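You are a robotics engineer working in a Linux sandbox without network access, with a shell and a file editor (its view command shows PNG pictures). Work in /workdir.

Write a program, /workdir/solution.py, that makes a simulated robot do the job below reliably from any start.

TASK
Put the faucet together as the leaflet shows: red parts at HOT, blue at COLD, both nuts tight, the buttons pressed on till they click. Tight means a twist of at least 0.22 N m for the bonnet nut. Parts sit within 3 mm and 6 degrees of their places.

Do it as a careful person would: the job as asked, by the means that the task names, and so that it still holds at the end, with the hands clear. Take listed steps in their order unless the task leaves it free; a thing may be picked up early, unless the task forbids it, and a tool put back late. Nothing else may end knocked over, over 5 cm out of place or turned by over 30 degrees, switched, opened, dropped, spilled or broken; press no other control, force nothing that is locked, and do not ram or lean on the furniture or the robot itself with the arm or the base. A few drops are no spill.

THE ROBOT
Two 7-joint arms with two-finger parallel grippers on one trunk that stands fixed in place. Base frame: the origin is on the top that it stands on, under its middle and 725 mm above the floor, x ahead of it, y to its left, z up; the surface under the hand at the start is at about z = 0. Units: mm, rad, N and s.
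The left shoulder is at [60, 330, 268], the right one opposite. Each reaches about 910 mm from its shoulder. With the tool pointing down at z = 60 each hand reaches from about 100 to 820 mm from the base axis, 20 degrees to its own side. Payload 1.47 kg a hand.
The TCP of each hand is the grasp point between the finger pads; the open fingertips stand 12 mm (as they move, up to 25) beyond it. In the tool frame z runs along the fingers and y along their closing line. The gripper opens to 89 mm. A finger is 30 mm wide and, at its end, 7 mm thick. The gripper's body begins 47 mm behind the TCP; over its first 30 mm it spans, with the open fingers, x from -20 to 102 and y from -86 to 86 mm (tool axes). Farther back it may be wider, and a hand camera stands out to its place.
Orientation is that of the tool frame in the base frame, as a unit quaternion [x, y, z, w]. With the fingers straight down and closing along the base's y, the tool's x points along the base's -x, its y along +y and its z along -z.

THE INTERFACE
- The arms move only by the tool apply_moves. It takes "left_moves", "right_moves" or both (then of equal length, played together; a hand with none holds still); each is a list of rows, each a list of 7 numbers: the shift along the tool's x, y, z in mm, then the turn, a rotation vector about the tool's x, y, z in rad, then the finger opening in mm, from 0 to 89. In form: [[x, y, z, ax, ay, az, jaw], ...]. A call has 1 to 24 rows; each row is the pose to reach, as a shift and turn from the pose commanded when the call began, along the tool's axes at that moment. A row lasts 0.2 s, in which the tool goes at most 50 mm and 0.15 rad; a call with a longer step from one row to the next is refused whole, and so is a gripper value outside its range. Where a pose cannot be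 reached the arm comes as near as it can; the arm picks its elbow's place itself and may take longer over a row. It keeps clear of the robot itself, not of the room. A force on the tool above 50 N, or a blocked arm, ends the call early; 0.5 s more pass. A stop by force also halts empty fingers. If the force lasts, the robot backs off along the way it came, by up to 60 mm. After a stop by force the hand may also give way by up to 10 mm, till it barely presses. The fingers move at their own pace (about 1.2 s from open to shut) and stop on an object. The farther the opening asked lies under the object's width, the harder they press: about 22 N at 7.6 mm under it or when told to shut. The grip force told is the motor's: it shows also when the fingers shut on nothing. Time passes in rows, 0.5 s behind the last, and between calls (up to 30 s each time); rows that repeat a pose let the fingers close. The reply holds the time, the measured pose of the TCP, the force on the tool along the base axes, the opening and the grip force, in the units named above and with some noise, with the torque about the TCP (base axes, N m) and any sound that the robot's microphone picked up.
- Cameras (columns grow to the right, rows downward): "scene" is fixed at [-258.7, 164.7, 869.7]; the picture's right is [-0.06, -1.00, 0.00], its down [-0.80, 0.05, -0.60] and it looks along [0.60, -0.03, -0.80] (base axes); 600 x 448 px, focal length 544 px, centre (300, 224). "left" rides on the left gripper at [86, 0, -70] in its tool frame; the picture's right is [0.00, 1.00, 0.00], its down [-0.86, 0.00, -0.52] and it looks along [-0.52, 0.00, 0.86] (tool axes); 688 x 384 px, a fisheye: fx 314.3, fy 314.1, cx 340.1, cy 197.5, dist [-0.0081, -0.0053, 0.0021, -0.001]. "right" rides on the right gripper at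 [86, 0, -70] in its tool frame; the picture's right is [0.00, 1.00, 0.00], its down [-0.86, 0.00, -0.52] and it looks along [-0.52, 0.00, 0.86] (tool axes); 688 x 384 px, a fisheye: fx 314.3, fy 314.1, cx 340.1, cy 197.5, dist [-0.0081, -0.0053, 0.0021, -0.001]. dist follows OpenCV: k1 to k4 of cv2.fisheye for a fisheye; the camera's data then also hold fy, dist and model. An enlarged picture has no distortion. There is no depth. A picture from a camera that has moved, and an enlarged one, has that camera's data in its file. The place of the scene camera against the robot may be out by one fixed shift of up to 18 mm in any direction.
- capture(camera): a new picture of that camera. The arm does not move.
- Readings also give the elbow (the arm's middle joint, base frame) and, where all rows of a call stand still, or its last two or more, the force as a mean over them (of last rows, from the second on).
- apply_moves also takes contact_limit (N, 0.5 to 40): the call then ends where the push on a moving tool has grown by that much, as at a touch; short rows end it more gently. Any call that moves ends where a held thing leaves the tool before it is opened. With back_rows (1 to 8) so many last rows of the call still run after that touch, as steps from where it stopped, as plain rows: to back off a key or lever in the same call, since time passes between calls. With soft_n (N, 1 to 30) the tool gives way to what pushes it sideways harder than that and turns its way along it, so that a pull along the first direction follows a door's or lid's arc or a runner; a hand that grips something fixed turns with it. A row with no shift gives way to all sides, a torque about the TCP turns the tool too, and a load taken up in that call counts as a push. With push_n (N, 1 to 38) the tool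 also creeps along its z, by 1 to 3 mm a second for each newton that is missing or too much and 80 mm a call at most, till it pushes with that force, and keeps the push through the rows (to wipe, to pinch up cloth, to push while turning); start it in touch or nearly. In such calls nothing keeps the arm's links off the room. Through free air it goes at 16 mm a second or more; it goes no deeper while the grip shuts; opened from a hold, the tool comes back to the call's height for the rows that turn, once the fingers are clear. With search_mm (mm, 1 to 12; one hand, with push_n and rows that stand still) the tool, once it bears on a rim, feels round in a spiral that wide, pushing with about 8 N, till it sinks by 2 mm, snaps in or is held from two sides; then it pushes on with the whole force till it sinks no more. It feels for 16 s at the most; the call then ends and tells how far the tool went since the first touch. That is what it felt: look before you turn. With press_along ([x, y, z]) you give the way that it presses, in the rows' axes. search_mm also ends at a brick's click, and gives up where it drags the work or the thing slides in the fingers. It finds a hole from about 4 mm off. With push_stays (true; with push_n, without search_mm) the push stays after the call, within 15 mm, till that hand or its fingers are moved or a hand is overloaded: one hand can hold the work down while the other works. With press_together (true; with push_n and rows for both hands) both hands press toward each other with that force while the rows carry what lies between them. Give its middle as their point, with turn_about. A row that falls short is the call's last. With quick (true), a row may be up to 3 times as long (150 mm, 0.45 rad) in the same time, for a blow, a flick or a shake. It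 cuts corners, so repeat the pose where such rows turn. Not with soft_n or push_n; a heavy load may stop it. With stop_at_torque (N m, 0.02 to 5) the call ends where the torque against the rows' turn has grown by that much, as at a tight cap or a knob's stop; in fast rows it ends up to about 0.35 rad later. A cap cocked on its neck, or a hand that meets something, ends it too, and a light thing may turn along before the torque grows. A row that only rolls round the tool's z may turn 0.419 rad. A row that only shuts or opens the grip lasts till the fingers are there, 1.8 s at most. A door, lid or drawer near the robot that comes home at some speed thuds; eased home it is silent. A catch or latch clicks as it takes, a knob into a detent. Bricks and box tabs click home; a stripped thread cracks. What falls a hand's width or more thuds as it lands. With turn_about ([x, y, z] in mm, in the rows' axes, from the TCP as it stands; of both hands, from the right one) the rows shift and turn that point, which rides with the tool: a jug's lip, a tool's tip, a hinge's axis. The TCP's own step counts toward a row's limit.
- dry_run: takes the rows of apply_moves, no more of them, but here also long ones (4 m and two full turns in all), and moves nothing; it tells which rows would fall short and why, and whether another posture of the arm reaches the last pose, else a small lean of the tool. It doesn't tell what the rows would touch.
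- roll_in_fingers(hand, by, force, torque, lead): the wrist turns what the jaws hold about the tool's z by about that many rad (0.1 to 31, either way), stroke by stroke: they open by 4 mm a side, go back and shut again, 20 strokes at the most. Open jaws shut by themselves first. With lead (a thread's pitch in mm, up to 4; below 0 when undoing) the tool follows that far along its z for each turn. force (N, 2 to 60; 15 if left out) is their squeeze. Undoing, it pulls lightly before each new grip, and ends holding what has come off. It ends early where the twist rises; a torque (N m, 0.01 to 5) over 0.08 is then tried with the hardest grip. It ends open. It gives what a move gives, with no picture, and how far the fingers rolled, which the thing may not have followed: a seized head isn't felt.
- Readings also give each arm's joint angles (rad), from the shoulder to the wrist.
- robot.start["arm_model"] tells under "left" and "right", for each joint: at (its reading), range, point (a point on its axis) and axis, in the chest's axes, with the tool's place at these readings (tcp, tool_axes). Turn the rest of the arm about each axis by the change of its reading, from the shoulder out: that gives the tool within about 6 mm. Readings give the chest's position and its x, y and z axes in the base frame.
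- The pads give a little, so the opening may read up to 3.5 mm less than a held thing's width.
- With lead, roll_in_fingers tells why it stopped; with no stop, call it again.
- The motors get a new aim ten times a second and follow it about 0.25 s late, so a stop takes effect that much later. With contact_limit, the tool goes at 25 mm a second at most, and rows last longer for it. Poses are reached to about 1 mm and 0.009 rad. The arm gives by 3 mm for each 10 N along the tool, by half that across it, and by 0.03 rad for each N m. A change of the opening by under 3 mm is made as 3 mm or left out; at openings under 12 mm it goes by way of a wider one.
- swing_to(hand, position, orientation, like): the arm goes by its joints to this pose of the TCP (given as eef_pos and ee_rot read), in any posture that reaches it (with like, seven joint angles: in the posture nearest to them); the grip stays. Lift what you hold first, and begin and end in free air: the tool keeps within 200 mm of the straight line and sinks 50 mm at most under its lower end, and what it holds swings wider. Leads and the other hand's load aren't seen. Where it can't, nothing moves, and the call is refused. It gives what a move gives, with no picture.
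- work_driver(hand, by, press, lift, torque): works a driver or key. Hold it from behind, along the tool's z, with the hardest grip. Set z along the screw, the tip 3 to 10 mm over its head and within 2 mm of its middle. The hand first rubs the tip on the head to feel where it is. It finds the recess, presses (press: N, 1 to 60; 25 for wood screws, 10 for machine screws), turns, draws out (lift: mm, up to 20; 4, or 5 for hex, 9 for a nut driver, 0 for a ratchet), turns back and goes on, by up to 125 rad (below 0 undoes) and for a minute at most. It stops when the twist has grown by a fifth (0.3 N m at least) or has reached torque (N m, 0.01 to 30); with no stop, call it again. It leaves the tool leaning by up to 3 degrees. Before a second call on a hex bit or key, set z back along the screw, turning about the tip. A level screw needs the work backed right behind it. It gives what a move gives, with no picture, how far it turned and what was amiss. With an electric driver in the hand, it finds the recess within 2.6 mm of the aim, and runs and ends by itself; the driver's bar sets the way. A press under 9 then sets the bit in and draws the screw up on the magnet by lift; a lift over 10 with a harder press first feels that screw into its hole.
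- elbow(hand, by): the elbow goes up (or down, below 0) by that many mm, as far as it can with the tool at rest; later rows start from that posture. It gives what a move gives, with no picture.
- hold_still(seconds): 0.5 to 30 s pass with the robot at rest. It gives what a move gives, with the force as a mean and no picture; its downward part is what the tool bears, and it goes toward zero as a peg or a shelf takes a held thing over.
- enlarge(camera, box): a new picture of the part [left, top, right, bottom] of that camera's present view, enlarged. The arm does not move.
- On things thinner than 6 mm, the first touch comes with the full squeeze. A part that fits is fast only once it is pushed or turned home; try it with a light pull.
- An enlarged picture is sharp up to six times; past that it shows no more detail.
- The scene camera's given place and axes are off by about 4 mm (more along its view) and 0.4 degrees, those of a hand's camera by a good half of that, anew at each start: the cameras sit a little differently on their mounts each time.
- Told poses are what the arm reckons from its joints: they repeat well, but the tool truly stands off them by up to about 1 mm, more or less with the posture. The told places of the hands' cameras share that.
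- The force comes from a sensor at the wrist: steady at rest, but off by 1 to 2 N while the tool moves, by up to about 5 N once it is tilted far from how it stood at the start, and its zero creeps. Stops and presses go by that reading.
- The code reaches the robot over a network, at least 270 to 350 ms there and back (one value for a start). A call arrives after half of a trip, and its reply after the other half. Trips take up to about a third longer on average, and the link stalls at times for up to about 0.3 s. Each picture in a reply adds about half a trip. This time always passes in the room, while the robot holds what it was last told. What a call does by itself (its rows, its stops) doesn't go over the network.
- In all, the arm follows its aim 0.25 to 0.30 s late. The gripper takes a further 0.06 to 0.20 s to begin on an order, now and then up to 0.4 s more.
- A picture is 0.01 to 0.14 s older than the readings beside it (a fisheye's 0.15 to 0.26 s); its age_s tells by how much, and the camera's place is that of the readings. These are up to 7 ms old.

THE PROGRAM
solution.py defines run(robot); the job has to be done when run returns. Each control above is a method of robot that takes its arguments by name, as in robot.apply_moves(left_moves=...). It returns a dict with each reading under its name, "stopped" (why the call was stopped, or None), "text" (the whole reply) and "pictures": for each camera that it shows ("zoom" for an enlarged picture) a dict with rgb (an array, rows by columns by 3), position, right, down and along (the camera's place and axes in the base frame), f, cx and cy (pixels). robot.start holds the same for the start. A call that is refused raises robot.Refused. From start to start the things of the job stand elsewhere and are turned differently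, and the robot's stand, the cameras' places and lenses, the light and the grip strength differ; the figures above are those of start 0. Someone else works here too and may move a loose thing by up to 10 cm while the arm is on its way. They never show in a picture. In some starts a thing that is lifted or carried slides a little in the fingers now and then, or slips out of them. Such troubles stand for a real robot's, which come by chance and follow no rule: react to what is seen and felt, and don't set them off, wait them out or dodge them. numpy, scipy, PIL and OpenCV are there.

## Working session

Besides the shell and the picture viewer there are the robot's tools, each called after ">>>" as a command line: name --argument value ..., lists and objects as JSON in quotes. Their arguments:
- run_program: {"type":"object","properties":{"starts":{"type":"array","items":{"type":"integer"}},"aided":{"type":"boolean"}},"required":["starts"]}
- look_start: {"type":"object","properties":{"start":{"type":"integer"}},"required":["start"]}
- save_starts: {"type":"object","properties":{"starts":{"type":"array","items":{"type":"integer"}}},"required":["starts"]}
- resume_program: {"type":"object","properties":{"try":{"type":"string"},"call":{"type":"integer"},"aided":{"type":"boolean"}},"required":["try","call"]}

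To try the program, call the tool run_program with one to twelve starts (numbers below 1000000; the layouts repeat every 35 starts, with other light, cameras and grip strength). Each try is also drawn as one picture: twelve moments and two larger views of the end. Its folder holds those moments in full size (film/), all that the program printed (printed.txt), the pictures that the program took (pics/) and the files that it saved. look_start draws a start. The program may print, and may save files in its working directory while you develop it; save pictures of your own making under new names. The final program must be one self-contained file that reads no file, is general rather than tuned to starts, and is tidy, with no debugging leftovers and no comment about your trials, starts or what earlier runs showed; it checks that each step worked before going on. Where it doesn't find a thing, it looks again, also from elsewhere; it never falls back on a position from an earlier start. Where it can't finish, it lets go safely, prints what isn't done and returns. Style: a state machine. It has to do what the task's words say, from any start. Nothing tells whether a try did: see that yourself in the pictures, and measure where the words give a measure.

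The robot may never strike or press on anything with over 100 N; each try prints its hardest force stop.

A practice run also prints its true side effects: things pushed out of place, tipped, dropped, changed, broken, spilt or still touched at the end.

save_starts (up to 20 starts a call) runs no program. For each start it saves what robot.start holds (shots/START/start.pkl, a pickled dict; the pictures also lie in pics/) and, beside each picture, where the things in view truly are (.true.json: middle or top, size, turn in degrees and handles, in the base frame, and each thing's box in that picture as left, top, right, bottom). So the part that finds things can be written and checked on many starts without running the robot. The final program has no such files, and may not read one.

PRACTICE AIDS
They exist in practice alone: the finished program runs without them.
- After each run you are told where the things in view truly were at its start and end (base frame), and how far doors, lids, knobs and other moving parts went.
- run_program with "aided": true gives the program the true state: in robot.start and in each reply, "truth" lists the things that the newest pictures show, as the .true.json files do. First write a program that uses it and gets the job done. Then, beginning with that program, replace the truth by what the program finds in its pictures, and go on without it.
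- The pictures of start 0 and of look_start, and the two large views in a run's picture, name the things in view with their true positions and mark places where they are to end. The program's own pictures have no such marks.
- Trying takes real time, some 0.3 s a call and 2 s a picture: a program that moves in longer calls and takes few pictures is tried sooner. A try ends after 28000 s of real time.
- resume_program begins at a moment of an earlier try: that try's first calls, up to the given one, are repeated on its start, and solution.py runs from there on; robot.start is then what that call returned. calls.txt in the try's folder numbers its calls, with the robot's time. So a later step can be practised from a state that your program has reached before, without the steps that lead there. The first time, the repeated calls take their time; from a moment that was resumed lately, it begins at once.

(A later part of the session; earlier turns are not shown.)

>>> run_program --starts '[32,33,34,158,159,160,162,163,164,166,167,168]'

```text
start 32: the program ran to its end; ended at 727 s after 278 calls; force stops 0; side effects: none; picture: runs/025_start32/film.png
truly, at the start (base frame, mm): red cartridge middle [416.0, 345.0, 34.0], turned 12.0 degrees; cross handle middle [219.0, -135.0, 12.0], turned -41.0 degrees; blue cartridge middle [220.0, 226.0, 34.0], turned 154.0 degrees; cross handle middle [95.0, 66.0, 12.0], turned 78.0 degrees; pop-up rod middle [490.0, 196.0, 45.0], turned -170.0 degrees; bonnet nut middle [11.0, 113.0, 7.0], turned -105.0 degrees; red index button middle [350.0, -26.0, 6.0], turned -159.0 degrees; bonnet nut middle [127.0, -50.0, 7.0], turned 112.0 degrees; blue index button middle [241.0, -196.0, 6.0], turned 132.0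 degrees; leaflet middle [541.0, -66.0, 133.0], turned -125.0 degrees; drilled block middle [485.0, 225.0, 20.0], turned -170.0 degrees
truly, at the end (base frame, mm): red cartridge middle [340.0, 86.0, 91.0], turned 45.0 degrees; cross handle middle [340.0, 86.0, 108.0], turned -134.0 degrees; blue cartridge middle [268.0, 14.0, 91.0], turned -135.0 degrees; cross handle middle [268.0, 13.0, 108.0], turned 45.0 degrees; pop-up rod middle [317.0, 37.0, 96.0], turned 10.0 degrees; bonnet nut middle [268.0, 13.0, 79.0], turned -19.0 degrees; red index button middle [340.0, 86.0, 126.0], turned 44.0 degrees; bonnet nut middle [340.0, 85.0, 79.0], turned 140.0 degrees; blue index button middle [268.0, 14.0, 126.0], turned -136.0 degrees; leaflet middle [541.0, -66.0, 133.0], turned -125.0 degrees
The faucet is put together.

start 33: the program ran to its end; ended at 807 s after 334 calls; force stops 0; side effects: none; picture: runs/025_start33/film.png
truly, at the start (base frame, mm): red cartridge middle [412.0, 20.0, 34.0], turned -136.0 degrees; cross handle middle [203.0, 206.0, 12.0], turned 123.0 degrees; blue cartridge middle [466.0, 80.0, 34.0], turned 172.0 degrees; cross handle middle [-3.0, 139.0, 12.0], turned 74.0 degrees; pop-up rod middle [476.0, 220.0, 45.0], turned -144.0 degrees; bonnet nut middle [110.0, 68.0, 7.0], turned -133.0 degrees; red index button middle [223.0, -134.0, 6.0], turned 119.0 degrees; bonnet nut middle [41.0, -100.0, 7.0], turned -134.0 degrees; blue index button middle [161.0, -193.0, 6.0], turned -1.0 degrees; leaflet middle [546.0, -66.0, 133.0], turned -131.0 degrees; drilled block middle [459.0, 244.0, 20.0], turned -144.0 degrees
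truly, at the end (base frame, mm): red cartridge middle [340.0, 85.0, 91.0], turned -135.0 degrees; cross handle middle [268.0, 14.0, 108.0], turned 45.0 degrees; blue cartridge middle [268.0, 14.0, 91.0], turned -135.0 degrees; cross handle middle [340.0, 85.0, 108.0], turned -45.0 degrees; pop-up rod middle [316.0, 37.0, 96.0], turned 39.0 degrees; bonnet nut middle [268.0, 13.0, 79.0], turned 163.0 degrees; red index button middle [340.0, 85.0, 126.0], turned 44.0 degrees; bonnet nut middle [340.0, 85.0, 79.0], turned -39.0 degrees; blue index button middle [268.0, 14.0, 126.0], turned -134.0 degrees; leaflet middle [546.0, -66.0, 133.0], turned -131.0 degrees
Setback: the fingers didn't close on the handle.
Setback: the red button left the fingers.
The faucet is put together.

start 34: the program ran to its end; ended at 677 s after 258 calls; force stops 0; side effects: none; picture: runs/025_start34/film.png
truly, at the start (base frame, mm): red cartridge middle [493.0, 315.0, 34.0], turned 37.0 degrees; cross handle middle [264.0, 5.0, 12.0], turned 100.0 degrees; blue cartridge middle [518.0, 94.0, 34.0], turned 159.0 degrees; cross handle middle [205.0, -108.0, 12.0], turned -95.0 degrees; pop-up rod middle [667.0, 286.0, 45.0], turned -123.0 degrees; bonnet nut middle [183.0, 175.0, 7.0], turned -139.0 degrees; red index button middle [445.0, -33.0, 6.0], turned -127.0 degrees; bonnet nut middle [93.0, 109.0, 7.0], turned 107.0 degrees; blue index button middle [219.0, -190.0, 6.0], turned 132.0 degrees; leaflet middle [651.0, -47.0, 133.0], turned -134.0 degrees
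truly, at the end (base frame, mm): red cartridge middle [482.0, 156.0, 91.0], turned 46.0 degrees; cross handle middle [482.0, 156.0, 108.0], turned 46.0 degrees; blue cartridge middle [410.0, 84.0, 91.0], turned -135.0 degrees; cross handle middle [410.0, 84.0, 108.0], turned -135.0 degrees; pop-up rod middle [457.0, 108.0, 96.0], turned -78.0 degrees; bonnet nut middle [409.0, 84.0, 79.0], turned 173.0 degrees; red index button middle [482.0, 156.0, 126.0], turned -135.0 degrees; bonnet nut middle [482.0, 156.0, 79.0], turned 49.0 degrees; blue index button middle [410.0, 84.0, 126.0], turned -135.0 degrees
The faucet is put together.

start 158: the program ran to its end; ended at 739 s after 304 calls; force stops 0; side effects: none; picture: runs/025_start158/film.png
truly, at the start (base frame, mm): red cartridge middle [659.0, 354.0, 34.0], turned 38.0 degrees; cross handle middle [256.0, 271.0, 12.0], turned 36.0 degrees; blue cartridge middle [647.0, 290.0, 34.0], turned -41.0 degrees; cross handle middle [260.0, -149.0, 12.0], turned -106.0 degrees; pop-up rod middle [588.0, 252.0, 45.0], turned -118.0 degrees; bonnet nut middle [247.0, -5.0, 7.0], turned 26.0 degrees; red index button middle [317.0, -61.0, 6.0], turned 127.0 degrees; bonnet nut middle [86.0, -53.0, 7.0], turned 122.0 degrees; blue index button middle [282.0, -40.0, 6.0], turned -48.0 degrees; leaflet middle [583.0, -3.0, 133.0], turned -130.0 degrees; drilled block middle [561.0, 266.0, 20.0], turned -118.0 degrees
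truly, at the end (base frame, mm): red cartridge middle [411.0, 156.0, 91.0], turned 46.0 degrees; cross handle middle [339.0, 84.0, 108.0], turned -45.0 degrees; blue cartridge middle [339.0, 84.0, 91.0], turned -135.0 degrees; cross handle middle [411.0, 156.0, 108.0], turned 45.0 degrees; pop-up rod middle [386.0, 107.0, 96.0], turned -75.0 degrees; bonnet nut middle [339.0, 84.0, 79.0], turned 179.0 degrees; red index button middle [411.0, 156.0, 126.0], turned 45.0 degrees; bonnet nut middle [411.0, 156.0, 79.0], turned -154.0 degrees; blue index button middle [339.0, 84.0, 126.0], turned -134.0 degrees; chrome polish bottle middle [247.0, -460.0, 85.0], turned -135.0 degrees
Setback: the nut left the fingers.
Setback: the fingers didn't close on the nut.
Setback: there is no way to grip the nut.
The faucet is put together.

start 159: the program ran to its end; ended at 827 s after 282 calls; force stops 0; side effects: none; picture: runs/025_start159/film.png
truly, at the start (base frame, mm): red cartridge middle [575.0, 194.0, 34.0], turned -76.0 degrees; cross handle middle [382.0, -69.0, 12.0], turned -3.0 degrees; blue cartridge middle [226.0, -19.0, 34.0], turned -35.0 degrees; cross handle middle [179.0, -153.0, 12.0], turned 143.0 degrees; pop-up rod middle [504.0, 228.0, 45.0], turned -132.0 degrees; bonnet nut middle [239.0, 180.0, 7.0], turned -146.0 degrees; red index button middle [236.0, -116.0, 6.0], turned -175.0 degrees; bonnet nut middle [101.0, -7.0, 7.0], turned 81.0 degrees; blue index button middle [302.0, -165.0, 6.0], turned -121.0 degrees; leaflet middle [605.0, -89.0, 133.0], turned -138.0 degrees; drilled block middle [481.0, 248.0, 20.0], turned -132.0 degrees
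truly, at the end (base frame, mm): red cartridge middle [411.0, 85.0, 91.0], turned -135.0 degrees; cross handle middle [339.0, 14.0, 108.0], turned 45.0 degrees; blue cartridge middle [339.0, 13.0, 91.0], turned -135.0 degrees; cross handle middle [411.0, 84.0, 108.0], turned -45.0 degrees; pop-up rod middle [387.0, 37.0, 96.0], turned 48.0 degrees; bonnet nut middle [411.0, 85.0, 79.0], turned -120.0 degrees; red index button middle [411.0, 85.0, 126.0], turned -135.0 degrees; bonnet nut middle [339.0, 13.0, 79.0], turned -53.0 degrees; blue index button middle [339.0, 13.0, 126.0], turned -134.0 degrees; chrome polish bottle middle [247.0, -530.0, 85.0], turned -135.0 degrees
The faucet is put together.

start 160: the program ran to its end; ended at 693 s after 274 calls; force stops 0; side effects: none; picture: runs/025_start160/film.png
truly, at the start (base frame, mm): red cartridge middle [193.0, -155.0, 34.0], turned 113.0 degrees; cross handle middle [672.0, -167.0, 12.0], turned 90.0 degrees; blue cartridge middle [204.0, -63.0, 34.0], turned -68.0 degrees; cross handle middle [439.0, -403.0, 12.0], turned -16.0 degrees; pop-up rod middle [181.0, 105.0, 45.0], turned -62.0 degrees; bonnet nut middle [238.0, -236.0, 7.0], turned 141.0 degrees; red index button middle [484.0, -46.0, 6.0], turned 30.0 degrees; bonnet nut middle [533.0, -230.0, 7.0], turned -8.0 degrees; blue index button middle [572.0, -146.0, 6.0], turned 107.0 degrees; leaflet middle [533.0, 204.0, 133.0], turned -46.0 degrees
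truly, at the end (base frame, mm): red cartridge middle [339.0, -14.0, 91.0], turned 135.0 degrees; cross handle middle [410.0, -85.0, 108.0], turned 45.0 degrees; blue cartridge middle [410.0, -86.0, 91.0], turned -45.0 degrees; cross handle middle [340.0, -14.0, 108.0], turned 135.0 degrees; pop-up rod middle [387.0, -38.0, 96.0], turned -48.0 degrees; bonnet nut middle [411.0, -86.0, 79.0], turned 153.0 degrees; red index button middle [339.0, -14.0, 126.0], turned -44.0 degrees; bonnet nut middle [339.0, -13.0, 79.0], turned 97.0 degrees; blue index button middle [410.0, -86.0, 126.0], turned -44.0 degrees; leaflet middle [533.0, 204.0, 133.0], turned -46.0 degrees
The faucet is put together.

start 162: the program ran to its end; ended at 794 s after 351 calls; force stops 0; side effects: none; picture: runs/025_start162/film.png
truly, at the start (base frame, mm): red cartridge middle [425.0, 471.0, 34.0], turned -119.0 degrees; cross handle middle [268.0, -64.0, 12.0], turned -31.0 degrees; blue cartridge middle [542.0, 181.0, 34.0], turned -120.0 degrees; cross handle middle [46.0, 194.0, 12.0], turned -131.0 degrees; pop-up rod middle [614.0, 275.0, 45.0], turned -141.0 degrees; bonnet nut middle [136.0, 219.0, 7.0], turned -3.0 degrees; red index button middle [351.0, 30.0, 6.0], turned 133.0 degrees; bonnet nut middle [201.0, 107.0, 7.0], turned -162.0 degrees; blue index button middle [207.0, 213.0, 6.0], turned 117.0 degrees; leaflet middle [568.0, -2.0, 133.0], turned -139.0 degrees
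truly, at the end (base frame, mm): red cartridge middle [411.0, 227.0, 91.0], turned -135.0 degrees; cross handle middle [411.0, 227.0, 108.0], turned -45.0 degrees; blue cartridge middle [339.0, 155.0, 91.0], turned -135.0 degrees; cross handle middle [339.0, 155.0, 108.0], turned 45.0 degrees; pop-up rod middle [386.0, 179.0, 96.0], turned -97.0 degrees; bonnet nut middle [339.0, 155.0, 79.0], turned 37.0 degrees; red index button middle [411.0, 227.0, 126.0], turned 45.0 degrees; bonnet nut middle [411.0, 227.0, 79.0], turned -77.0 degrees; blue index button middle [339.0, 155.0, 126.0], turned -135.0 degrees; chrome polish bottle middle [247.0, -389.0, 85.0], turned -135.0 degrees
Setback: there is no clear way for the right arm.
Setback: there is no clear way for the right arm.
Setback: there is no clear way for the right arm.
The faucet is put together.

start 163: the program ran to its end; ended at 762 s after 308 calls; force stops 0; side effects: none; picture: runs/025_start163/film.png
truly, at the start (base frame, mm): red cartridge middle [706.0, 382.0, 34.0], turned 63.0 degrees; cross handle middle [187.0, -43.0, 12.0], turned -88.0 degrees; blue cartridge middle [387.0, 237.0, 34.0], turned -112.0 degrees; cross handle middle [76.0, 154.0, 12.0], turned -156.0 degrees; pop-up rod middle [620.0, 298.0, 45.0], turned -139.0 degrees; bonnet nut middle [232.0, 164.0, 7.0], turned 19.0 degrees; red index button middle [383.0, -82.0, 6.0], turned -122.0 degrees; bonnet nut middle [336.0, -9.0, 7.0], turned 40.0 degrees; blue index button middle [233.0, -174.0, 6.0], turned 89.0 degrees
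truly, at the end (base frame, mm): red cartridge middle [482.0, 156.0, 91.0], turned 46.0 degrees; cross handle middle [482.0, 156.0, 108.0], turned 45.0 degrees; blue cartridge middle [409.0, 84.0, 91.0], turned -135.0 degrees; cross handle middle [409.0, 83.0, 108.0], turned 45.0 degrees; pop-up rod middle [458.0, 109.0, 96.0], turned -34.0 degrees; bonnet nut middle [482.0, 156.0, 79.0], turned 88.0 degrees; red index button middle [482.0, 156.0, 126.0], turned -135.0 degrees; bonnet nut middle [409.0, 84.0, 79.0], turned -177.0 degrees; blue index button middle [409.0, 84.0, 126.0], turned -135.0 degrees; chrome polish bottle middle [318.0, -460.0, 85.0], turned -135.0 degrees
Setback: the handle left the fingers.
The faucet is put together.

start 164: the program ran to its end; ended at 653 s after 256 calls; force stops 0; side effects: none; picture: runs/025_start164/film.png
truly, at the start (base frame, mm): red cartridge middle [182.0, -33.0, 34.0], turned 146.0 degrees; cross handle middle [453.0, 13.0, 12.0], turned 104.0 degrees; blue cartridge middle [117.0, -108.0, 34.0], turned 165.0 degrees; cross handle middle [260.0, -173.0, 12.0], turned -114.0 degrees; pop-up rod middle [154.0, 121.0, 45.0], turned -43.0 degrees; bonnet nut middle [513.0, -309.0, 7.0], turned 73.0 degrees; red index button middle [562.0, -186.0, 6.0], turned 4.0 degrees; bonnet nut middle [296.0, -385.0, 7.0], turned -64.0 degrees; blue index button middle [549.0, -249.0, 6.0], turned 55.0 degrees; leaflet middle [536.0, 204.0, 133.0], turned -42.0 degrees; drilled block middle [133.0, 99.0, 20.0], turned -43.0 degrees
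truly, at the end (base frame, mm): red cartridge middle [339.0, -13.0, 91.0], turned 135.0 degrees; cross handle middle [340.0, -14.0, 108.0], turned -135.0 degrees; blue cartridge middle [411.0, -86.0, 91.0], turned 136.0 degrees; cross handle middle [410.0, -86.0, 108.0], turned -45.0 degrees; pop-up rod middle [386.0, -37.0, 96.0], turned -88.0 degrees; bonnet nut middle [339.0, -13.0, 79.0], turned 176.0 degrees; red index button middle [339.0, -13.0, 126.0], turned -46.0 degrees; bonnet nut middle [411.0, -86.0, 79.0], turned -111.0 degrees; blue index button middle [411.0, -86.0, 126.0], turned -45.0 degrees; leaflet middle [536.0, 204.0, 133.0], turned -42.0 degrees
The faucet is put together.

start 166: the program ran to its end; ended at 663 s after 258 calls; force stops 0; side effects: none; picture: runs/025_start166/film.png
truly, at the start (base frame, mm): red cartridge middle [457.0, 406.0, 34.0], turned -84.0 degrees; cross handle middle [266.0, 205.0, 12.0], turned 105.0 degrees; blue cartridge middle [213.0, 117.0, 34.0], turned 48.0 degrees; cross handle middle [278.0, -330.0, 12.0], turned -94.0 degrees; pop-up rod middle [532.0, 174.0, 45.0], turned -138.0 degrees; bonnet nut middle [104.0, 140.0, 7.0], turned 135.0 degrees; red index button middle [215.0, -109.0, 6.0], turned 1.0 degrees; bonnet nut middle [190.0, -25.0, 7.0], turned -140.0 degrees; blue index button middle [290.0, -80.0, 6.0], turned -64.0 degrees; leaflet middle [655.0, -55.0, 133.0], turned -130.0 degrees
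truly, at the end (base frame, mm): cross handle middle [411.0, 85.0, 108.0], turned 45.0 degrees; blue cartridge middle [339.0, 13.0, 91.0], turned 45.0 degrees; cross handle middle [340.0, 13.0, 108.0], turned -135.0 degrees; pop-up rod middle [387.0, 37.0, 96.0], turned -78.0 degrees; bonnet nut middle [339.0, 13.0, 79.0], turned 89.0 degrees; red index button middle [411.0, 85.0, 126.0], turned 45.0 degrees; bonnet nut middle [411.0, 86.0, 79.0], turned -39.0 degrees; blue index button middle [339.0, 13.0, 126.0], turned -133.0 degrees
The faucet is put together.

start 167: the program ran to its end; ended at 650 s after 255 calls; force stops 0; side effects: none; picture: runs/025_start167/film.png
truly, at the start (base frame, mm): red cartridge middle [176.0, 142.0, 34.0], turned 118.0 degrees; cross handle middle [592.0, -84.0, 12.0], turned -55.0 degrees; blue cartridge middle [282.0, -223.0, 34.0], turned 84.0 degrees; cross handle middle [745.0, -234.0, 12.0], turned -176.0 degrees; pop-up rod middle [199.0, 2.0, 45.0], turned -39.0 degrees; bonnet nut middle [519.0, -348.0, 7.0], turned -12.0 degrees; red index button middle [627.0, -179.0, 6.0], turned -88.0 degrees; bonnet nut middle [399.0, -391.0, 7.0], turned 61.0 degrees; blue index button middle [583.0, -224.0, 6.0], turned 76.0 degrees; drilled block middle [180.0, -22.0, 20.0], turned -39.0 degrees; leaflet middle [608.0, 148.0, 133.0], turned -44.0 degrees
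truly, at the end (base frame, mm): red cartridge middle [410.0, -84.0, 91.0], turned 135.0 degrees; cross handle middle [482.0, -156.0, 108.0], turned -45.0 degrees; blue cartridge middle [482.0, -156.0, 91.0], turned -45.0 degrees; cross handle middle [410.0, -85.0, 108.0], turned 135.0 degrees; pop-up rod middle [457.0, -108.0, 96.0], turned -158.0 degrees; bonnet nut middle [409.0, -84.0, 79.0], turned -76.0 degrees; red index button middle [410.0, -84.0, 126.0], turned -44.0 degrees; bonnet nut middle [482.0, -156.0, 79.0], turned 13.0 degrees; blue index button middle [482.0, -156.0, 126.0], turned -46.0 degrees; faucet grease jar middle [304.0, 445.0, 20.0], turned -45.0 degrees; leaflet middle [608.0, 148.0, 133.0], turned -44.0 degrees
The faucet is put together.

start 168: the program ran to its end; ended at 941 s after 409 calls; force stops 0; side effects: none; picture: runs/025_start168/film.png
truly, at the start (base frame, mm): red cartridge middle [381.0, 395.0, 34.0], turned 9.0 degrees; cross handle middle [236.0, -148.0, 12.0], turned 41.0 degrees; blue cartridge middle [129.0, 141.0, 34.0], turned -85.0 degrees; cross handle middle [411.0, -144.0, 12.0], turned 102.0 degrees; pop-up rod middle [266.0, 454.0, 45.0], turned -93.0 degrees; bonnet nut middle [208.0, 13.0, 7.0], turned 161.0 degrees; red index button middle [397.0, 165.0, 6.0], turned -5.0 degrees; bonnet nut middle [340.0, -3.0, 7.0], turned -8.0 degrees; blue index button middle [395.0, -19.0, 6.0], turned 102.0 degrees; leaflet middle [550.0, 243.0, 133.0], turned -96.0 degrees; drilled block middle [236.0, 456.0, 20.0], turned -93.0 degrees
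truly, at the end (base frame, mm): red cartridge middle [330.0, 251.0, 91.0], turned -90.0 degrees; cross handle middle [330.0, 149.0, 108.0], turned 90.0 degrees; blue cartridge middle [330.0, 149.0, 91.0], turned -90.0 degrees; cross handle middle [329.0, 251.0, 108.0], turned -180.0 degrees; pop-up rod middle [347.0, 201.0, 96.0], turned 86.0 degrees; bonnet nut middle [330.0, 149.0, 79.0], turned -3.0 degrees; red index button middle [330.0, 251.0, 126.0], turned -86.0 degrees; bonnet nut middle [330.0, 251.0, 79.0], turned 79.0 degrees; blue index button middle [330.0, 149.0, 126.0], turned -91.0 degrees; drilled block middle [237.0, 456.0, 20.0], turned -93.0 degrees
Setback: the nut left the fingers.
Setback: the blue button left the fingers.
The faucet is put together.
```

```bash
cd /workdir/runs; ls 025_start32; echo; head -c 1500 025_start32/calls.txt; echo; grep -c . 025_start32/calls.txt; grep -n -i "click\|roll_in\|torque\|thud\|crack" 025_start32/calls.txt | cut -c1-330 | head -40
```

```text
calls.txt
film
film.png
pics
printed.txt
solution.py

1 1.9 s swing_to
2 4.0 s swing_to
3 4.3 s capture
4 4.9 s capture
5 10.2 s hold_still
6 10.6 s enlarge
7 12.3 s enlarge
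8 14.3 s enlarge
9 16.6 s enlarge
10 18.6 s enlarge
11 20.3 s enlarge
12 21.1 s enlarge
13 22.3 s enlarge
14 23.4 s enlarge
15 26.1 s enlarge
16 27.3 s enlarge
17 29.4 s enlarge
18 30.6 s enlarge
19 32.7 s hold_still
20 33.0 s enlarge
21 34.5 s enlarge
22 41.1 s swing_to
23 47.9 s swing_to
24 49.3 s hold_still
25 49.6 s enlarge
26 52.7 s swing_to
27 54.1 s hold_still
28 54.4 s enlarge
29 57.5 s swing_to
30 58.9 s hold_still
31 59.2 s enlarge
32 62.4 s swing_to
33 63.7 s hold_still
34 64.0 s enlarge
35 68.2 s swing_to
36 72.0 s swing_to
37 73.3 s hold_still
38 73.7 s enlarge
39 76.8 s swing_to
40 78.2 s hold_still
41 78.6 s enlarge
42 81.7 s swing_to
43 83.0 s hold_still
44 83.4 s enlarge
45 86.5 s swing_to
46 87.9 s hold_still
47 88.2 s enlarge
48 90.8 s apply_moves
49 94.6 s swing_to
50 96.7 s swing_to
51 98.0 s hold_still
52 98.5 s enlarge
53 103.2 s apply_moves
54 104.9 s apply_moves
55 106.2 s hold_still
56 106.6 s enlarge
57 108.8 s apply_moves
58 111.4 s swing_to
59 112.9 s hold_still
60 113.2 s enlarge
61 114.7 s apply_moves
62 119.5 s apply_moves
63 120.9 s apply_moves
64 122.6 s apply_moves
65 124.3 s apply_moves
66 125.4 s apply_moves
67 129.7 s apply_moves
68 131.3 s apply_moves
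69 133.4 s apply_moves
70 136.3 s swing_to
71 138.0 s swing_to
72 140.4 s swing_to
73 141.8 s hold_still
74 142.2 s enlarge
75 147.1 s apply_moves
76 149.0 s apply_moves
7
278
110:110 279.7 s roll_in_fingers
111:111 303.8 s roll_in_fingers
152:152 447.5 s roll_in_fingers
153:153 473.9 s roll_in_fingers
```

View /workdir/runs/025_start168/film.png

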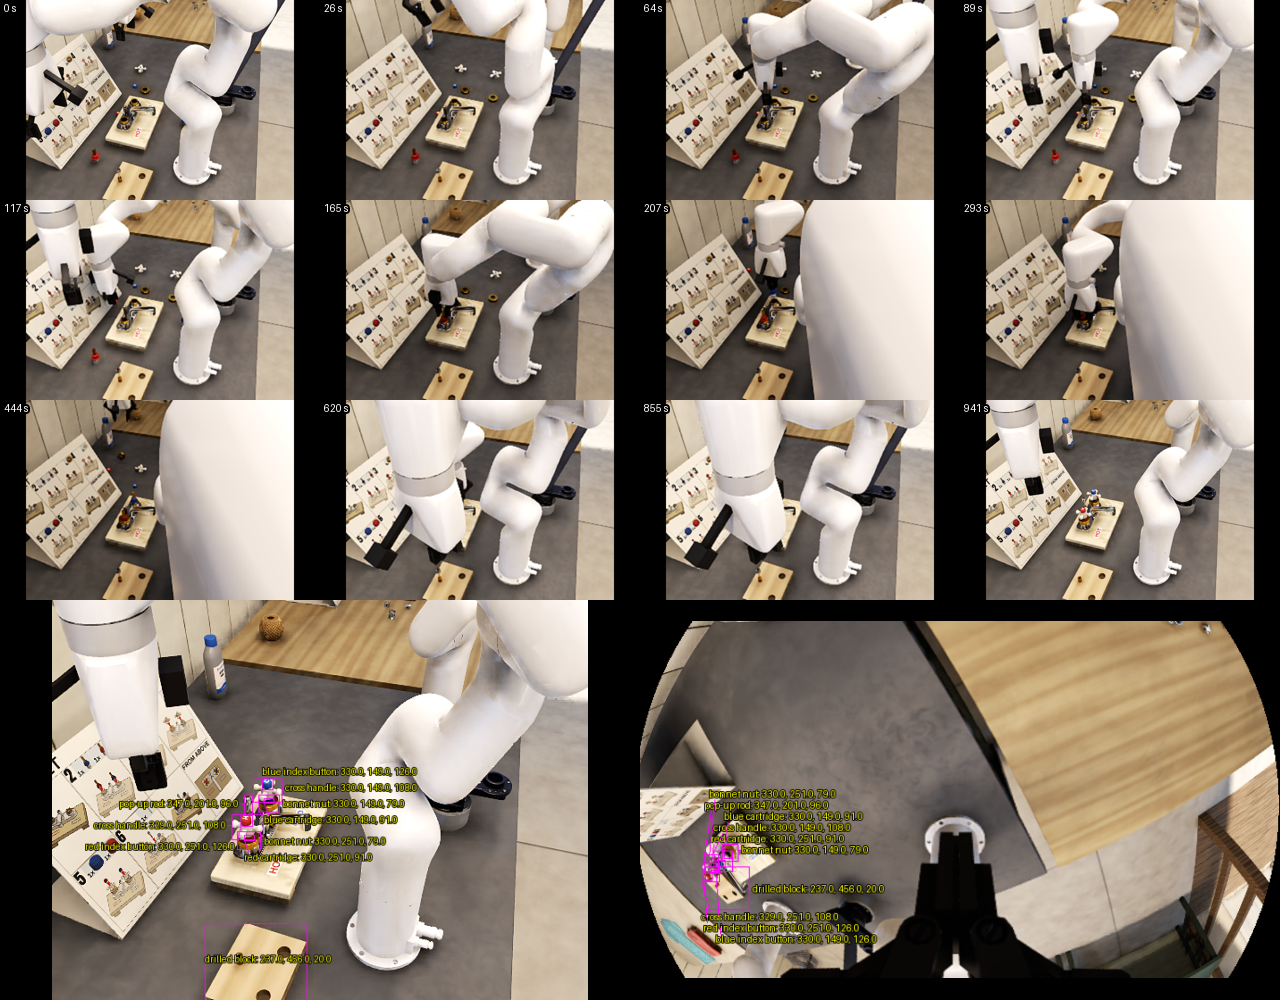

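View /workdir/runs/025_start166/film.png

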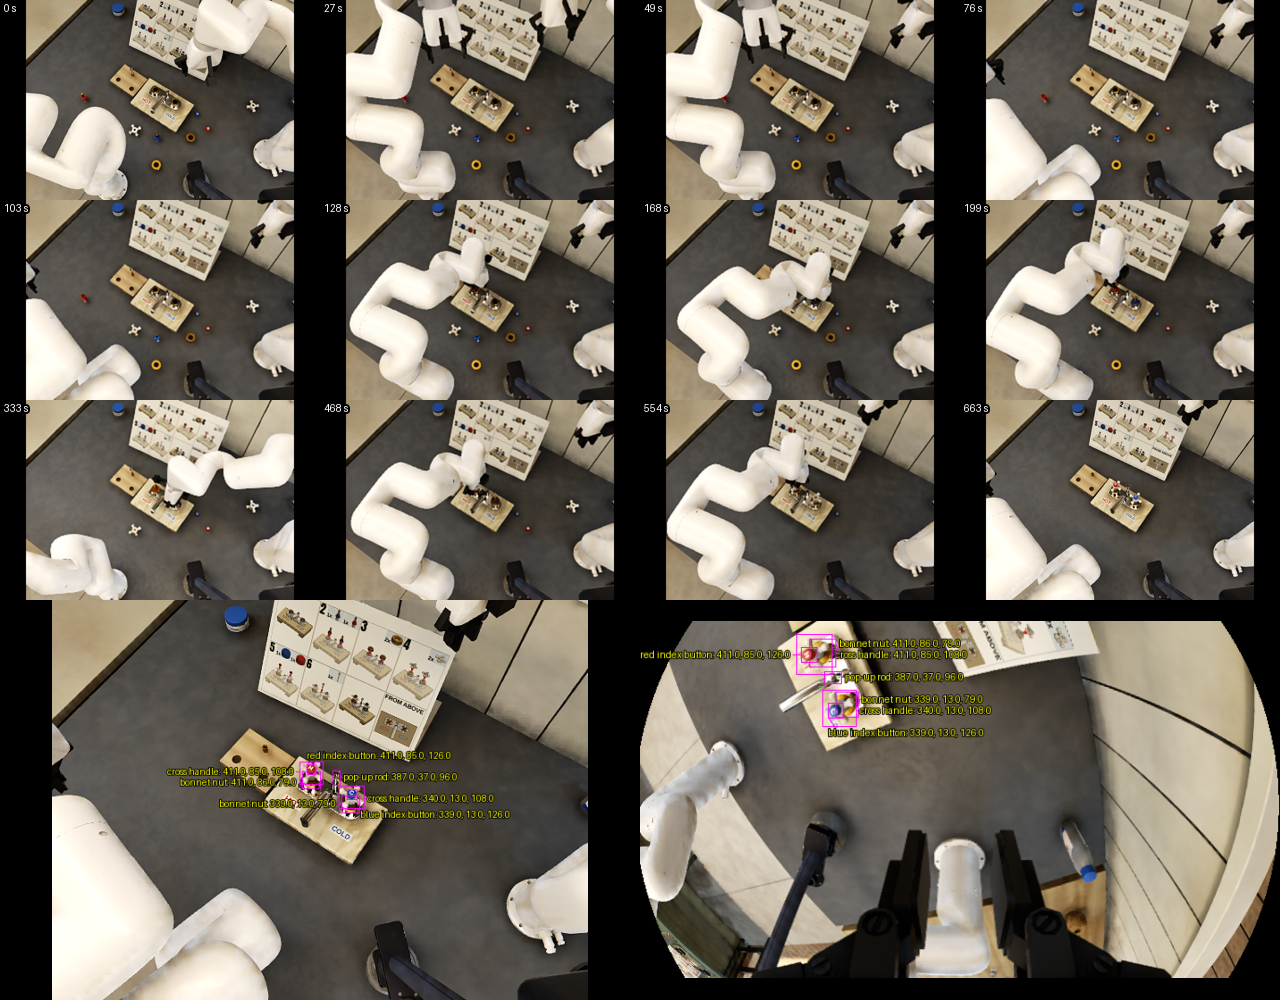

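```bash
cd /workdir; grep -n -i "click\|TIGHT\|torque\|twist" solution.py | cut -c1-170; echo; n=$(grep -n "def screw\|def tighten" solution.py | head -1 | cut -d: -f1); sed -n "${n},$((n+75))p" solution.py
```

```text
1145:    be got out of a tight spot."""
1409:    shoulder, poses, twists = arm.chain.shoulder, [], []
1412:        twists.append(wrap(yaw_of(end.axes) - outward))
1416:    return poses + [Pose(at_height(shoulder + radius * heading(outward), z), pointing_down(outward + np.mean(twists)))
1892:    TORQUES = (0.34, 0.34, 0.34, 0.34, 0.28)
1899:        self.attempts, self.turned, self.tight = 0, False, False
2016:        self.attempts, self.turned, self.tight = 0, False, False
2068:        return {NUT: self.tighten, BUTTON: self.click}.get(kind, self.check)
2070:    def tighten(self):
2071:        """Runs the nut down its thread and twists it tight; a twist that comes too soon is tried again."""
2073:        self.resume, self.turned, self.tight = self.check, True, False
2076:        for torque in self.TORQUES:
2078:            rolled, reason = arm.screw(24, torque=torque)
2080:            if "twist" in reason and (level < NUT.home - 0.15 or rolled < 0.6):
2081:                self.tight = True
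2092:        return self.tighten
2094:    def click(self):
2117:        if home and (self.tight or kind is not NUT):
2124:            self.resume = self.loosen if self.turned and not home else self.tighten
2125:            raise Setback(f"the {step} isn't tight")

    def screw(self, by, **options):
        """Turns what lies between the jaws along its thread; returns how far, and why it stopped."""
        lead = math.copysign(THREAD_LEAD, by)
        reply = self.robot.roll_in_fingers(hand=self.name, by=by, force=20, lead=lead, **options)
        self.held = None
        self.arrive(reply, None)
        self.jaw = self.width
        return abs(reply["fingers rolled"]), reply["stopped"] or ""

    def posture(self, goal):
        return self.chain.posture(goal.origin, goal.axes)

    def links(self, joints):
        """The middles of balls that fill the arm from the shoulder on, and the tool's pose."""
        points, axes, tcp, tool_axes = self.chain.forward(joints)
        inward = -self.sign * axes[1]
        balls = [np.linspace(points[1] + 60 * inward, points[2], 4), np.linspace(points[3], points[4], 7),
                 points[3] + np.outer((40, -40), axes[3]), points[5] + np.outer((30, -30), axes[5])]
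        return np.vstack(balls), Pose(tcp, tool_axes)

    def clearance(self, room, joints, width, load=None):
        """The least gap between the room's solids and the arm, the hand or the points of its load."""
        (_, *balls), tool = self.links(joints)
        points = hand_points(round(width))
        gaps = room.distances(np.vstack([balls, tool.world(points if load is None else np.vstack([points, load]))]))
        return min(gaps[:len(balls)].min() - LINK_RADIUS, gaps[len(balls):].min())

    def load(self):
        return self.in_hand.world(self.held.kind.shape.points[::3]) if self.held else None

    def solids(self, joints):
        balls, tool = self.links(joints)
        balls = np.vstack([balls, tool.world([[0, 0, -20], [0, 0, -100], [0, 0, -200], [60, 0, -90]])])
        return [column(ball, LINK_RADIUS, ball[2] + LINK_RADIUS, ball[2] - LINK_RADIUS) for ball in balls]

    def foot(self):
        return column(self.chain.shoulder, 64, 200)

    def view(self, picture):
        return corrected_view(picture, self.tool.axes, self.mount_error)

    def capture(self):
        return self.view(self.robot.capture(camera=self.name)["pictures"][self.name])

    def enlarge(self, point, half):
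        """A picture of the surroundings of a point; its place is reckoned from the tool's, which moves go by."""
        self.settle()
        camera = self.tool.carrying(self.mount)
        wide = View(self.lens, camera.origin, camera.axes)
        reach = int(np.clip(half * wide.scale(point), 24, 190))
        x, y = np.clip(wide.project(point), reach, wide.size - reach).astype(int).tolist()
        box = [x - reach, y - reach, x + reach, y + reach]
        picture = self.robot.enlarge(camera=self.name, box=box)["pictures"]["zoom"]
        return dict(picture, position=self.tool.origin + camera_axes(picture) @ (self.mount.origin @ self.mount.axes))

    def fingers_in(self, view):
        canvas = np.zeros(view.rgb.shape[:2], np.uint8)
        for piece in finger_pieces(self.width):
            fill_hull(canvas, view.project(self.tool.world(piece)), 1)
        return cv2.dilate(canvas, np.ones((7, 7)))


def corrected_view(picture, tool_axes, error):
    """The view of a camera that sits off its told place by a shift and a turn in the tool's axes."""
    axes = turn(tool_axes @ error[3:6]) @ camera_axes(picture)
    return View(picture, picture["position"] + tool_axes @ error[:3], axes)


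def calibrate(sightings, faucet):
    """The camera's mounting error and the faucet's frame that suit the sightings of the seats, or None."""
    def misses(values):
        frame, found = Frame([*values[6:8], 0.0], values[8]), []
        for picture, tool_axes, side, pixel in sightings:
            view = corrected_view(picture, tool_axes, values)
            seat = frame.world([0, side * SEAT_OFFSET, SEAT_TOP])
            found.append((view.project(seat) - pixel) / view.scale(seat))
```

```bash
cd /workdir; sed -n 1,60p solution.py; echo ...; tail -n 150 solution.py; cmp solution.py runs/025_start168/solution.py && echo "identical to the tested file"; grep -n "open(\|truth\|pickle\|imwrite\|np.load\|np.save" solution.py
```

```text
"""Puts the faucet together in the leaflet's order: cartridges, nuts, handles, buttons, pop-up rod.

The hands' cameras find the faucet, its HOT side and the loose parts. Each part is gripped, looked at
in the fingers, lowered into place by touch and then felt for its height. Job holds the state machine.
"""

import contextlib
import copy
import functools
import heapq
import itertools
import math

import cv2
import numpy as np
from scipy import ndimage
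from scipy.optimize import least_squares
from scipy.spatial.transform import Rotation

# --------------------------------------------------------------------------
# Sizes of the things (mm). The faucet's frame lies between its seats, x along the spout.
# --------------------------------------------------------------------------

BOARD_TOP, BOARD_HALF, BOARD_MIDDLE = 40.0, (75.0, 115.0), (25.0, 0.0)
LABEL_AHEAD, LABEL_HALF = 52.0, (12.0, 26.0)
SEAT_OFFSET, SEAT_TOP, SEAT_BORE = 50.8, 80.2, 10.5
ROD_BEHIND, TUBE_TOP = -17.0, 92.0
THREAD_LEAD = 1.5
BLOCK_TOP, BLOCK_HALF, BLOCK_HOLE, BLOCK_ROD = 24.0, (70.0, 55.0), (40.0, -27.0), (0.0, 30.0)
LEAFLET_HALF, LEAFLET_TOP, LEAFLET_LEAN = (96.5, 210.0), 265.0, 134.0

# --------------------------------------------------------------------------
# Geometry (mm and rad; base frame unless told otherwise)
# --------------------------------------------------------------------------

UP = np.array([0.0, 0.0, 1.0])
QUARTER = math.pi / 2


def wrap(angle, period=2 * math.pi):
    return (angle + period / 2) % period - period / 2


def turn(vector):
    """The rotation matrix of a rotation vector."""
    return cv2.Rodrigues(np.asarray(vector, float))[0]


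def rotvec(matrix):
    return Rotation.from_matrix(matrix).as_rotvec()


def spin(angle):
    return turn([0.0, 0.0, angle])


def heading(angle):
    return np.array([math.cos(angle), math.sin(angle), 0.0])


...

    def seats_by(self, arm):
        """The error in the mount of the arm's camera, and the faucet's frame as that arm finds it."""
        faucet, room, sightings = self.bench.faucet, self.mover.room(), []
        outward = bearing(faucet.origin - arm.chain.shoulder)
        for yaw, height in zip((135, 45, -45, -135, -90, 0, 90, 150), 2 * (230, 165, 165, 230)):
            tool = Pose(faucet.world([0, 0, height]), pointing_down(outward + arm.sign * math.radians(yaw)))
            if fits(arm, room, tool, 89, 15) is None:
                continue
            self.mover.travel(arm, tool)
            picture = arm.enlarge(faucet.world([0, 0, SEAT_TOP]), 78)
            view = arm.view(picture)
            for side in (1, -1):
                bore = find_bore(view, faucet.world([0, side * SEAT_OFFSET, SEAT_TOP]), faucet.yaw)
                if bore is not None:
                    sightings.append((picture, arm.tool.axes, side, view.project(bore)))
            found = len(sightings) >= 7 and calibrate(sightings, faucet)
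            if found:
                return found
        raise Setback(f"the {arm.name} camera doesn't make out the seats")

    def look_round(self, content, hint, spread, looks):
        """Looks at unseen ground round the hint till content() holds."""
        for _ in range(looks):
            place = None if content() else self.bench.next_sight(hint, spread)
            if place is None:
                break
            next(self.looks_at(place, self.step.searches, 3), None)
        return content()

    def looks_at(self, place, first, count):
        """Looks at the place from one vantage after the other, yielding after each look."""
        for self.arm, tool in itertools.islice(self.mover.vantages(place, self.arm), first, first + count):
            if self.mover.reach(self.arm, tool):
                self.look(self.arm)
                yield self.arm

    def comb(self):
        """Goes over the wooden tops, where pale parts don't stand out in a wide view."""
        kinds = [(self.step.kind, self.step.paint)]
        for spots, views in zip(self.bench.tops(), (3, 1)):
            for arm in self.looks_at(np.mean(spots, 0), self.step.searches, views):
                for spot in spots:
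                    if self.in_stock() or identify(self.bench, arm, [spot], kinds, 48, support=0.7) and self.in_stock():
                        return True
        return False

    def look(self, arm):
        """Takes stock of what the arm's camera shows."""
        bench = self.bench
        arm.grip(89)
        look = Colours(arm.capture())
        rod_lost = bench.rod_in_sleeve and bench.missing(ROD, None) > 0
        if rod_lost and (block := find_block([look], near(bench.block.origin, 150))):
            bench.block = block
            bench.note_rod()
        take_stock(bench, arm, look, [other.foot() for other in self.arms])

    def sight_part(self, grasp):
        """Renews the pose of the part that the hand hovers over."""
        part, before = grasp.part, grasp.part.pose
        closeup = self.bench.closeup(grasp.arm, part.middle(), part.kind.shape.size + 22, part.paint)
        if locate(part, closeup, part.middle(), 18):
            if abs(part.pose.tilt() - before.tilt()) > 0.5:
                self.planner.shunned.append(grasp)
                raise Setback(f"the {part} lies otherwise than it seemed")
        elif not self.planner.shuns(part):
            self.planner.shunned.append(grasp)
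            self.forget(part)
            raise Setback(f"the {part} is no longer where it was")

    def sight_grip(self, arm):
        """Sees how the part has come to sit in the fingers, before it is lifted."""
        shape, expected = arm.held.looks, arm.tool.carrying(arm.in_hand)
        closeup = self.bench.closeup(arm, expected.world(shape.middle), shape.size + 14, arm.held.paint)
        match = closeup.fit_gripped(shape, arm.tool, arm.width, expected)
        if match.support > 0.55:
            arm.in_hand = arm.tool.inverse().carrying(spun(arm.held, closeup, match.pose))

    def inspect(self, arm):
        """Sees whether the part has slid in the fingers, and how."""
        part, former = arm.held, arm.tool.carrying(arm.in_hand)
        shape, pivot = part.kind.shape, former.world(self.grasp.point)
        closeup = self.bench.closeup(arm, former.world(shape.middle), shape.size + 14, part.paint)
        stiffness = 0.15 if self.attempts % 2 == 0 else 0.8
        part.pose = spun(part, closeup, closeup.fit_carried(shape, arm.tool, arm.width, former, pivot, stiffness))
        arm.in_hand = arm.tool.inverse().carrying(part.pose)

    def line_up(self, arm):
        """Brings the held part over its place; returns the tool's pose that puts it there."""
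        goal = self.planner.placing(arm, arm.held, arm.in_hand, arm.width, self.step)
        if goal is None:
            self.attempts = 0
            raise Setback(f"the hand has no room at the {self.step}")
        tool = goal.carrying(arm.in_hand.inverse())
        hover = tool.moved((HOVER - self.step.kind.rest) * UP)
        if hover.distance_to(arm.aim) > 25 or hover.angle_to(arm.aim) > 0.3:
            self.mover.travel(arm, hover)
        return tool

    def excess(self):
        """How far the held part is above the height at which it should come to rest."""
        return self.arm.tool.carrying(self.arm.in_hand).origin[2] - self.step.kind.rest

    def captive(self, arm):
        """Whether the held part is held from both sides."""
        middle, blocked = arm.aim, []
        for side in (1, -1):
            blocked.append(not arm.go(middle.moved(side * 4.5 * middle.axes[:, 1]), step=0.75, contact_limit=2.5))
            arm.go(middle)
        return all(blocked)

    def over_place(self, arm, height, width):
        """The upright pose of the tool with the fingertips at a height over the step's place."""
        return Pose(self.step.place(arm.faucet, height + tip_depth(width)), pointing_down(yaw_of(arm.aim.axes)))

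    def surround_nut(self, arm, level):
        """Sets the fingers squarely round a nut whose foot is at that level, unless they are there."""
        centred = self.over_place(arm, level + NUT.floor, 2 * NUT.shape.radius)
        for _ in range(3):
            if centred.distance_to(arm.tool) < 2 and arm.tool.tilt() > math.pi - 0.03:
                break
            arm.held = None
            arm.grip(2 * NUT.shape.radius + PLAY)
            arm.go(centred, step=4, contact_limit=6)

    def feel_top(self, arm):
        """How far the top of the step's part is above its due height, or None if the fingertips meet nothing."""
        kind = self.step.kind
        arm.grip(kind.straddle)
        tool = self.over_place(arm, kind.home + kind.shape.height, arm.width)
        arm.go(tool.moved(60 * UP))
        met = not arm.follow([tool.moved(z * UP) for z in (*range(55, 9, -5), *range(8, -6, -2))], contact_limit=3)
        return arm.tool.origin[2] - tool.origin[2] if met else None

    def press(self, arm, forces):
        """Presses with one force after the other till a snap is heard."""
        for force in forces:
            if "snap" not in arm.heard:
                arm.push(force, rows=4)


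def run(robot):
    job = Job(robot)
    state = job.survey
    while state:
        try:
            state = state()
        except job.troubles as setback:
            state = job.after(setback)
identical to the tested file
```

```bash
cd /workdir; sed -n 1885,1905p solution.py; echo ...; sed -n 2066,2195p solution.py; grep -n "heard" solution.py | cut -c1-160
```

```text
class Job:
    """Each state does its piece of the work and returns the next state; a Setback leads to recover."""

    STATIONS = ((330, 170, 540), (250, 170, 560), (430, 170, 560))
    PATIENCE = 14
    MARGINS = ((10, 1.5), (3, 0.5), (1, -1.5))
    TORQUES = (0.34, 0.34, 0.34, 0.34, 0.28)

    def __init__(self, robot):
        self.robot = robot
        self.arms = [Arm(robot, "left", 1), Arm(robot, "right", -1)]
        self.bench = self.mover = self.planner = self.steps = None
        self.arm = self.part = self.grasp = self.margin = self.hint = self.resume = None
        self.attempts, self.turned, self.tight = 0, False, False
        self.troubles = (Setback, robot.Refused, ValueError, cv2.error)

    @property
    def step(self):
        return self.steps[0]

...
        self.part.pose, self.part.level = tool.carrying(arm.in_hand), kind.rest
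        self.resume = self.check
        return {NUT: self.tighten, BUTTON: self.click}.get(kind, self.check)

    def tighten(self):
        """Runs the nut down its thread and twists it tight; a twist that comes too soon is tried again."""
        arm, level = self.arm, self.part.level
        self.resume, self.turned, self.tight = self.check, True, False
        if arm.jaw == 0:
            arm.push(4, rows=2)
        for torque in self.TORQUES:
            self.surround_nut(arm, max(level, NUT.home))
            rolled, reason = arm.screw(24, torque=torque)
            level -= rolled * THREAD_LEAD / (2 * math.pi)
            if "twist" in reason and (level < NUT.home - 0.15 or rolled < 0.6):
                self.tight = True
                break
        return self.check

    def loosen(self):
        """Runs a nut that has stuck on the way back off its thread, to be started anew."""
        arm, self.resume = self.arm, self.check
        self.surround_nut(arm, self.part.level)
        if any("come off" in arm.screw(-24)[1] for _ in range(2)):
            arm.grip(0)
        self.part.level = NUT.rest
        return self.tighten

    def click(self):
        """Presses the button on."""
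        self.press(self.arm, (9, 13))
        return self.check

    def check(self):
        """Lets go of the part and feels whether it is home."""
        arm, step, part = self.arm, self.step, self.part
        kind, self.resume = step.kind, self.check
        if arm.held:
            arm.let_go()
        self.mover.rise(arm, kind.home + kind.shape.height + 60)
        excess = self.feel_top(arm)
        if kind is BUTTON and excess is not None and abs(excess) < 5:
            self.press(arm, (12, 20))
            excess = min(excess, 0.0) if "snap" in arm.heard else excess
        self.mover.rise(arm, CRUISE + 8)
        self.resume, self.hint = None, step.place(arm.faucet, 0)
        if excess is None or excess < -4:
            raise Setback(f"the {step} isn't there")
        home = excess < 2.2
        part.level = kind.home + excess * (not home)
        part.pose = Pose(step.place(arm.faucet, part.level), part.pose.axes)
        if home and (self.tight or kind is not NUT):
            self.bench.placed.append(part)
            self.steps.pop(0)
            self.hint, self.bench.used, self.planner.shunned = None, [], []
            return self.choose
        part.mounted = True
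        if kind is NUT and part.engaged():
            self.resume = self.loosen if self.turned and not home else self.tighten
            raise Setback(f"the {step} isn't tight")
        self.bench.loose.append(part)
        if kind is CARTRIDGE:
            part.pose = part.pose.turned(QUARTER * UP, part.pose.origin)
        raise Setback(f"the {step} sits {excess:.1f} mm high")

    # ---- states for trouble and for the end

    def after(self, setback):
        """The state that follows a setback; work on a part that is at its place is taken up where resume says."""
        print(f"Setback: {setback}.")
        if not self.steps:
            return self.finish
        arm, step = self.arm, self.step
        step.setbacks += 1
        if isinstance(setback, Dropped):
            self.hint, arm.held, arm.heard = arm.tool.carrying(arm.in_hand).origin, None, ""
            if step.takes(self.part) and apart(self.hint, step.place(arm.faucet, 0)) < 10:
                self.part.pose, self.resume = step.result(arm.faucet).pose, self.check
        return self.give_up if step.setbacks >= self.PATIENCE else self.resume or self.recover

    def recover(self):
        """Gets the hand into free air and takes the step up again."""
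        arm = self.arm
        if arm and arm.held:
            self.mover.rise(arm, HOVER)
            return self.insert if 0 < self.attempts < 3 else self.set_down
        if arm:
            self.mover.rise(arm, 100)
        if not all(arm.faucet for arm in self.arms):
            return self.sight_seats
        if self.hint is not None:
            self.bench.unseen |= self.bench.open_ground & near(self.hint, 150)
        return self.count_parts if self.in_stock() else self.choose

    def give_up(self):
        """Sets down what is still held: on a free spot, or else right below the hand."""
        arm = self.arm
        if arm and arm.held:
            with self.whatever_happens():
                self.mover.rise(arm, HOVER)
                self.set_down()
        if arm and arm.held:
            with self.whatever_happens():
                arm.go(Pose(at_height(arm.aim.origin, 0), arm.aim.axes), step=5, contact_limit=3)
            with self.whatever_happens():
                arm.let_go()
        return self.finish

    def finish(self):
        """Takes the hands clear and tells what is left to do."""
        for arm in self.arms if self.bench else ():
            other = self.mover.other(arm)
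            with self.whatever_happens():
                if not arm.parked:
                    self.mover.rise(arm, CRUISE + 8)
                    self.mover.park(arm, self.mover.parking_places(arm, other.solids(other.joints)))
        if self.steps == []:
            print("The faucet is put together.")
        else:
            print("Not done:", ", ".join(map(str, self.steps or ["the whole faucet"])))

    # ---- pieces of the states

    def whatever_happens(self):
        return contextlib.suppress(*self.troubles)

    def in_stock(self):
        return self.bench.missing(self.step.kind, self.step.paint) <= 0

    def forget(self, part):
968:        self.heard = ""
979:        self.heard += " ".join(line for line in reply.get("text", "").splitlines() if line.startswith("heard"))
2057:        arm.heard = ""
2109:            excess = min(excess, 0.0) if "snap" in arm.heard else excess
2141:            self.hint, arm.held, arm.heard = arm.tool.carrying(arm.in_hand).origin, None, ""
2334:        """Presses with one force after the other till a snap is heard."""
2336:            if "snap" not in arm.heard:
```

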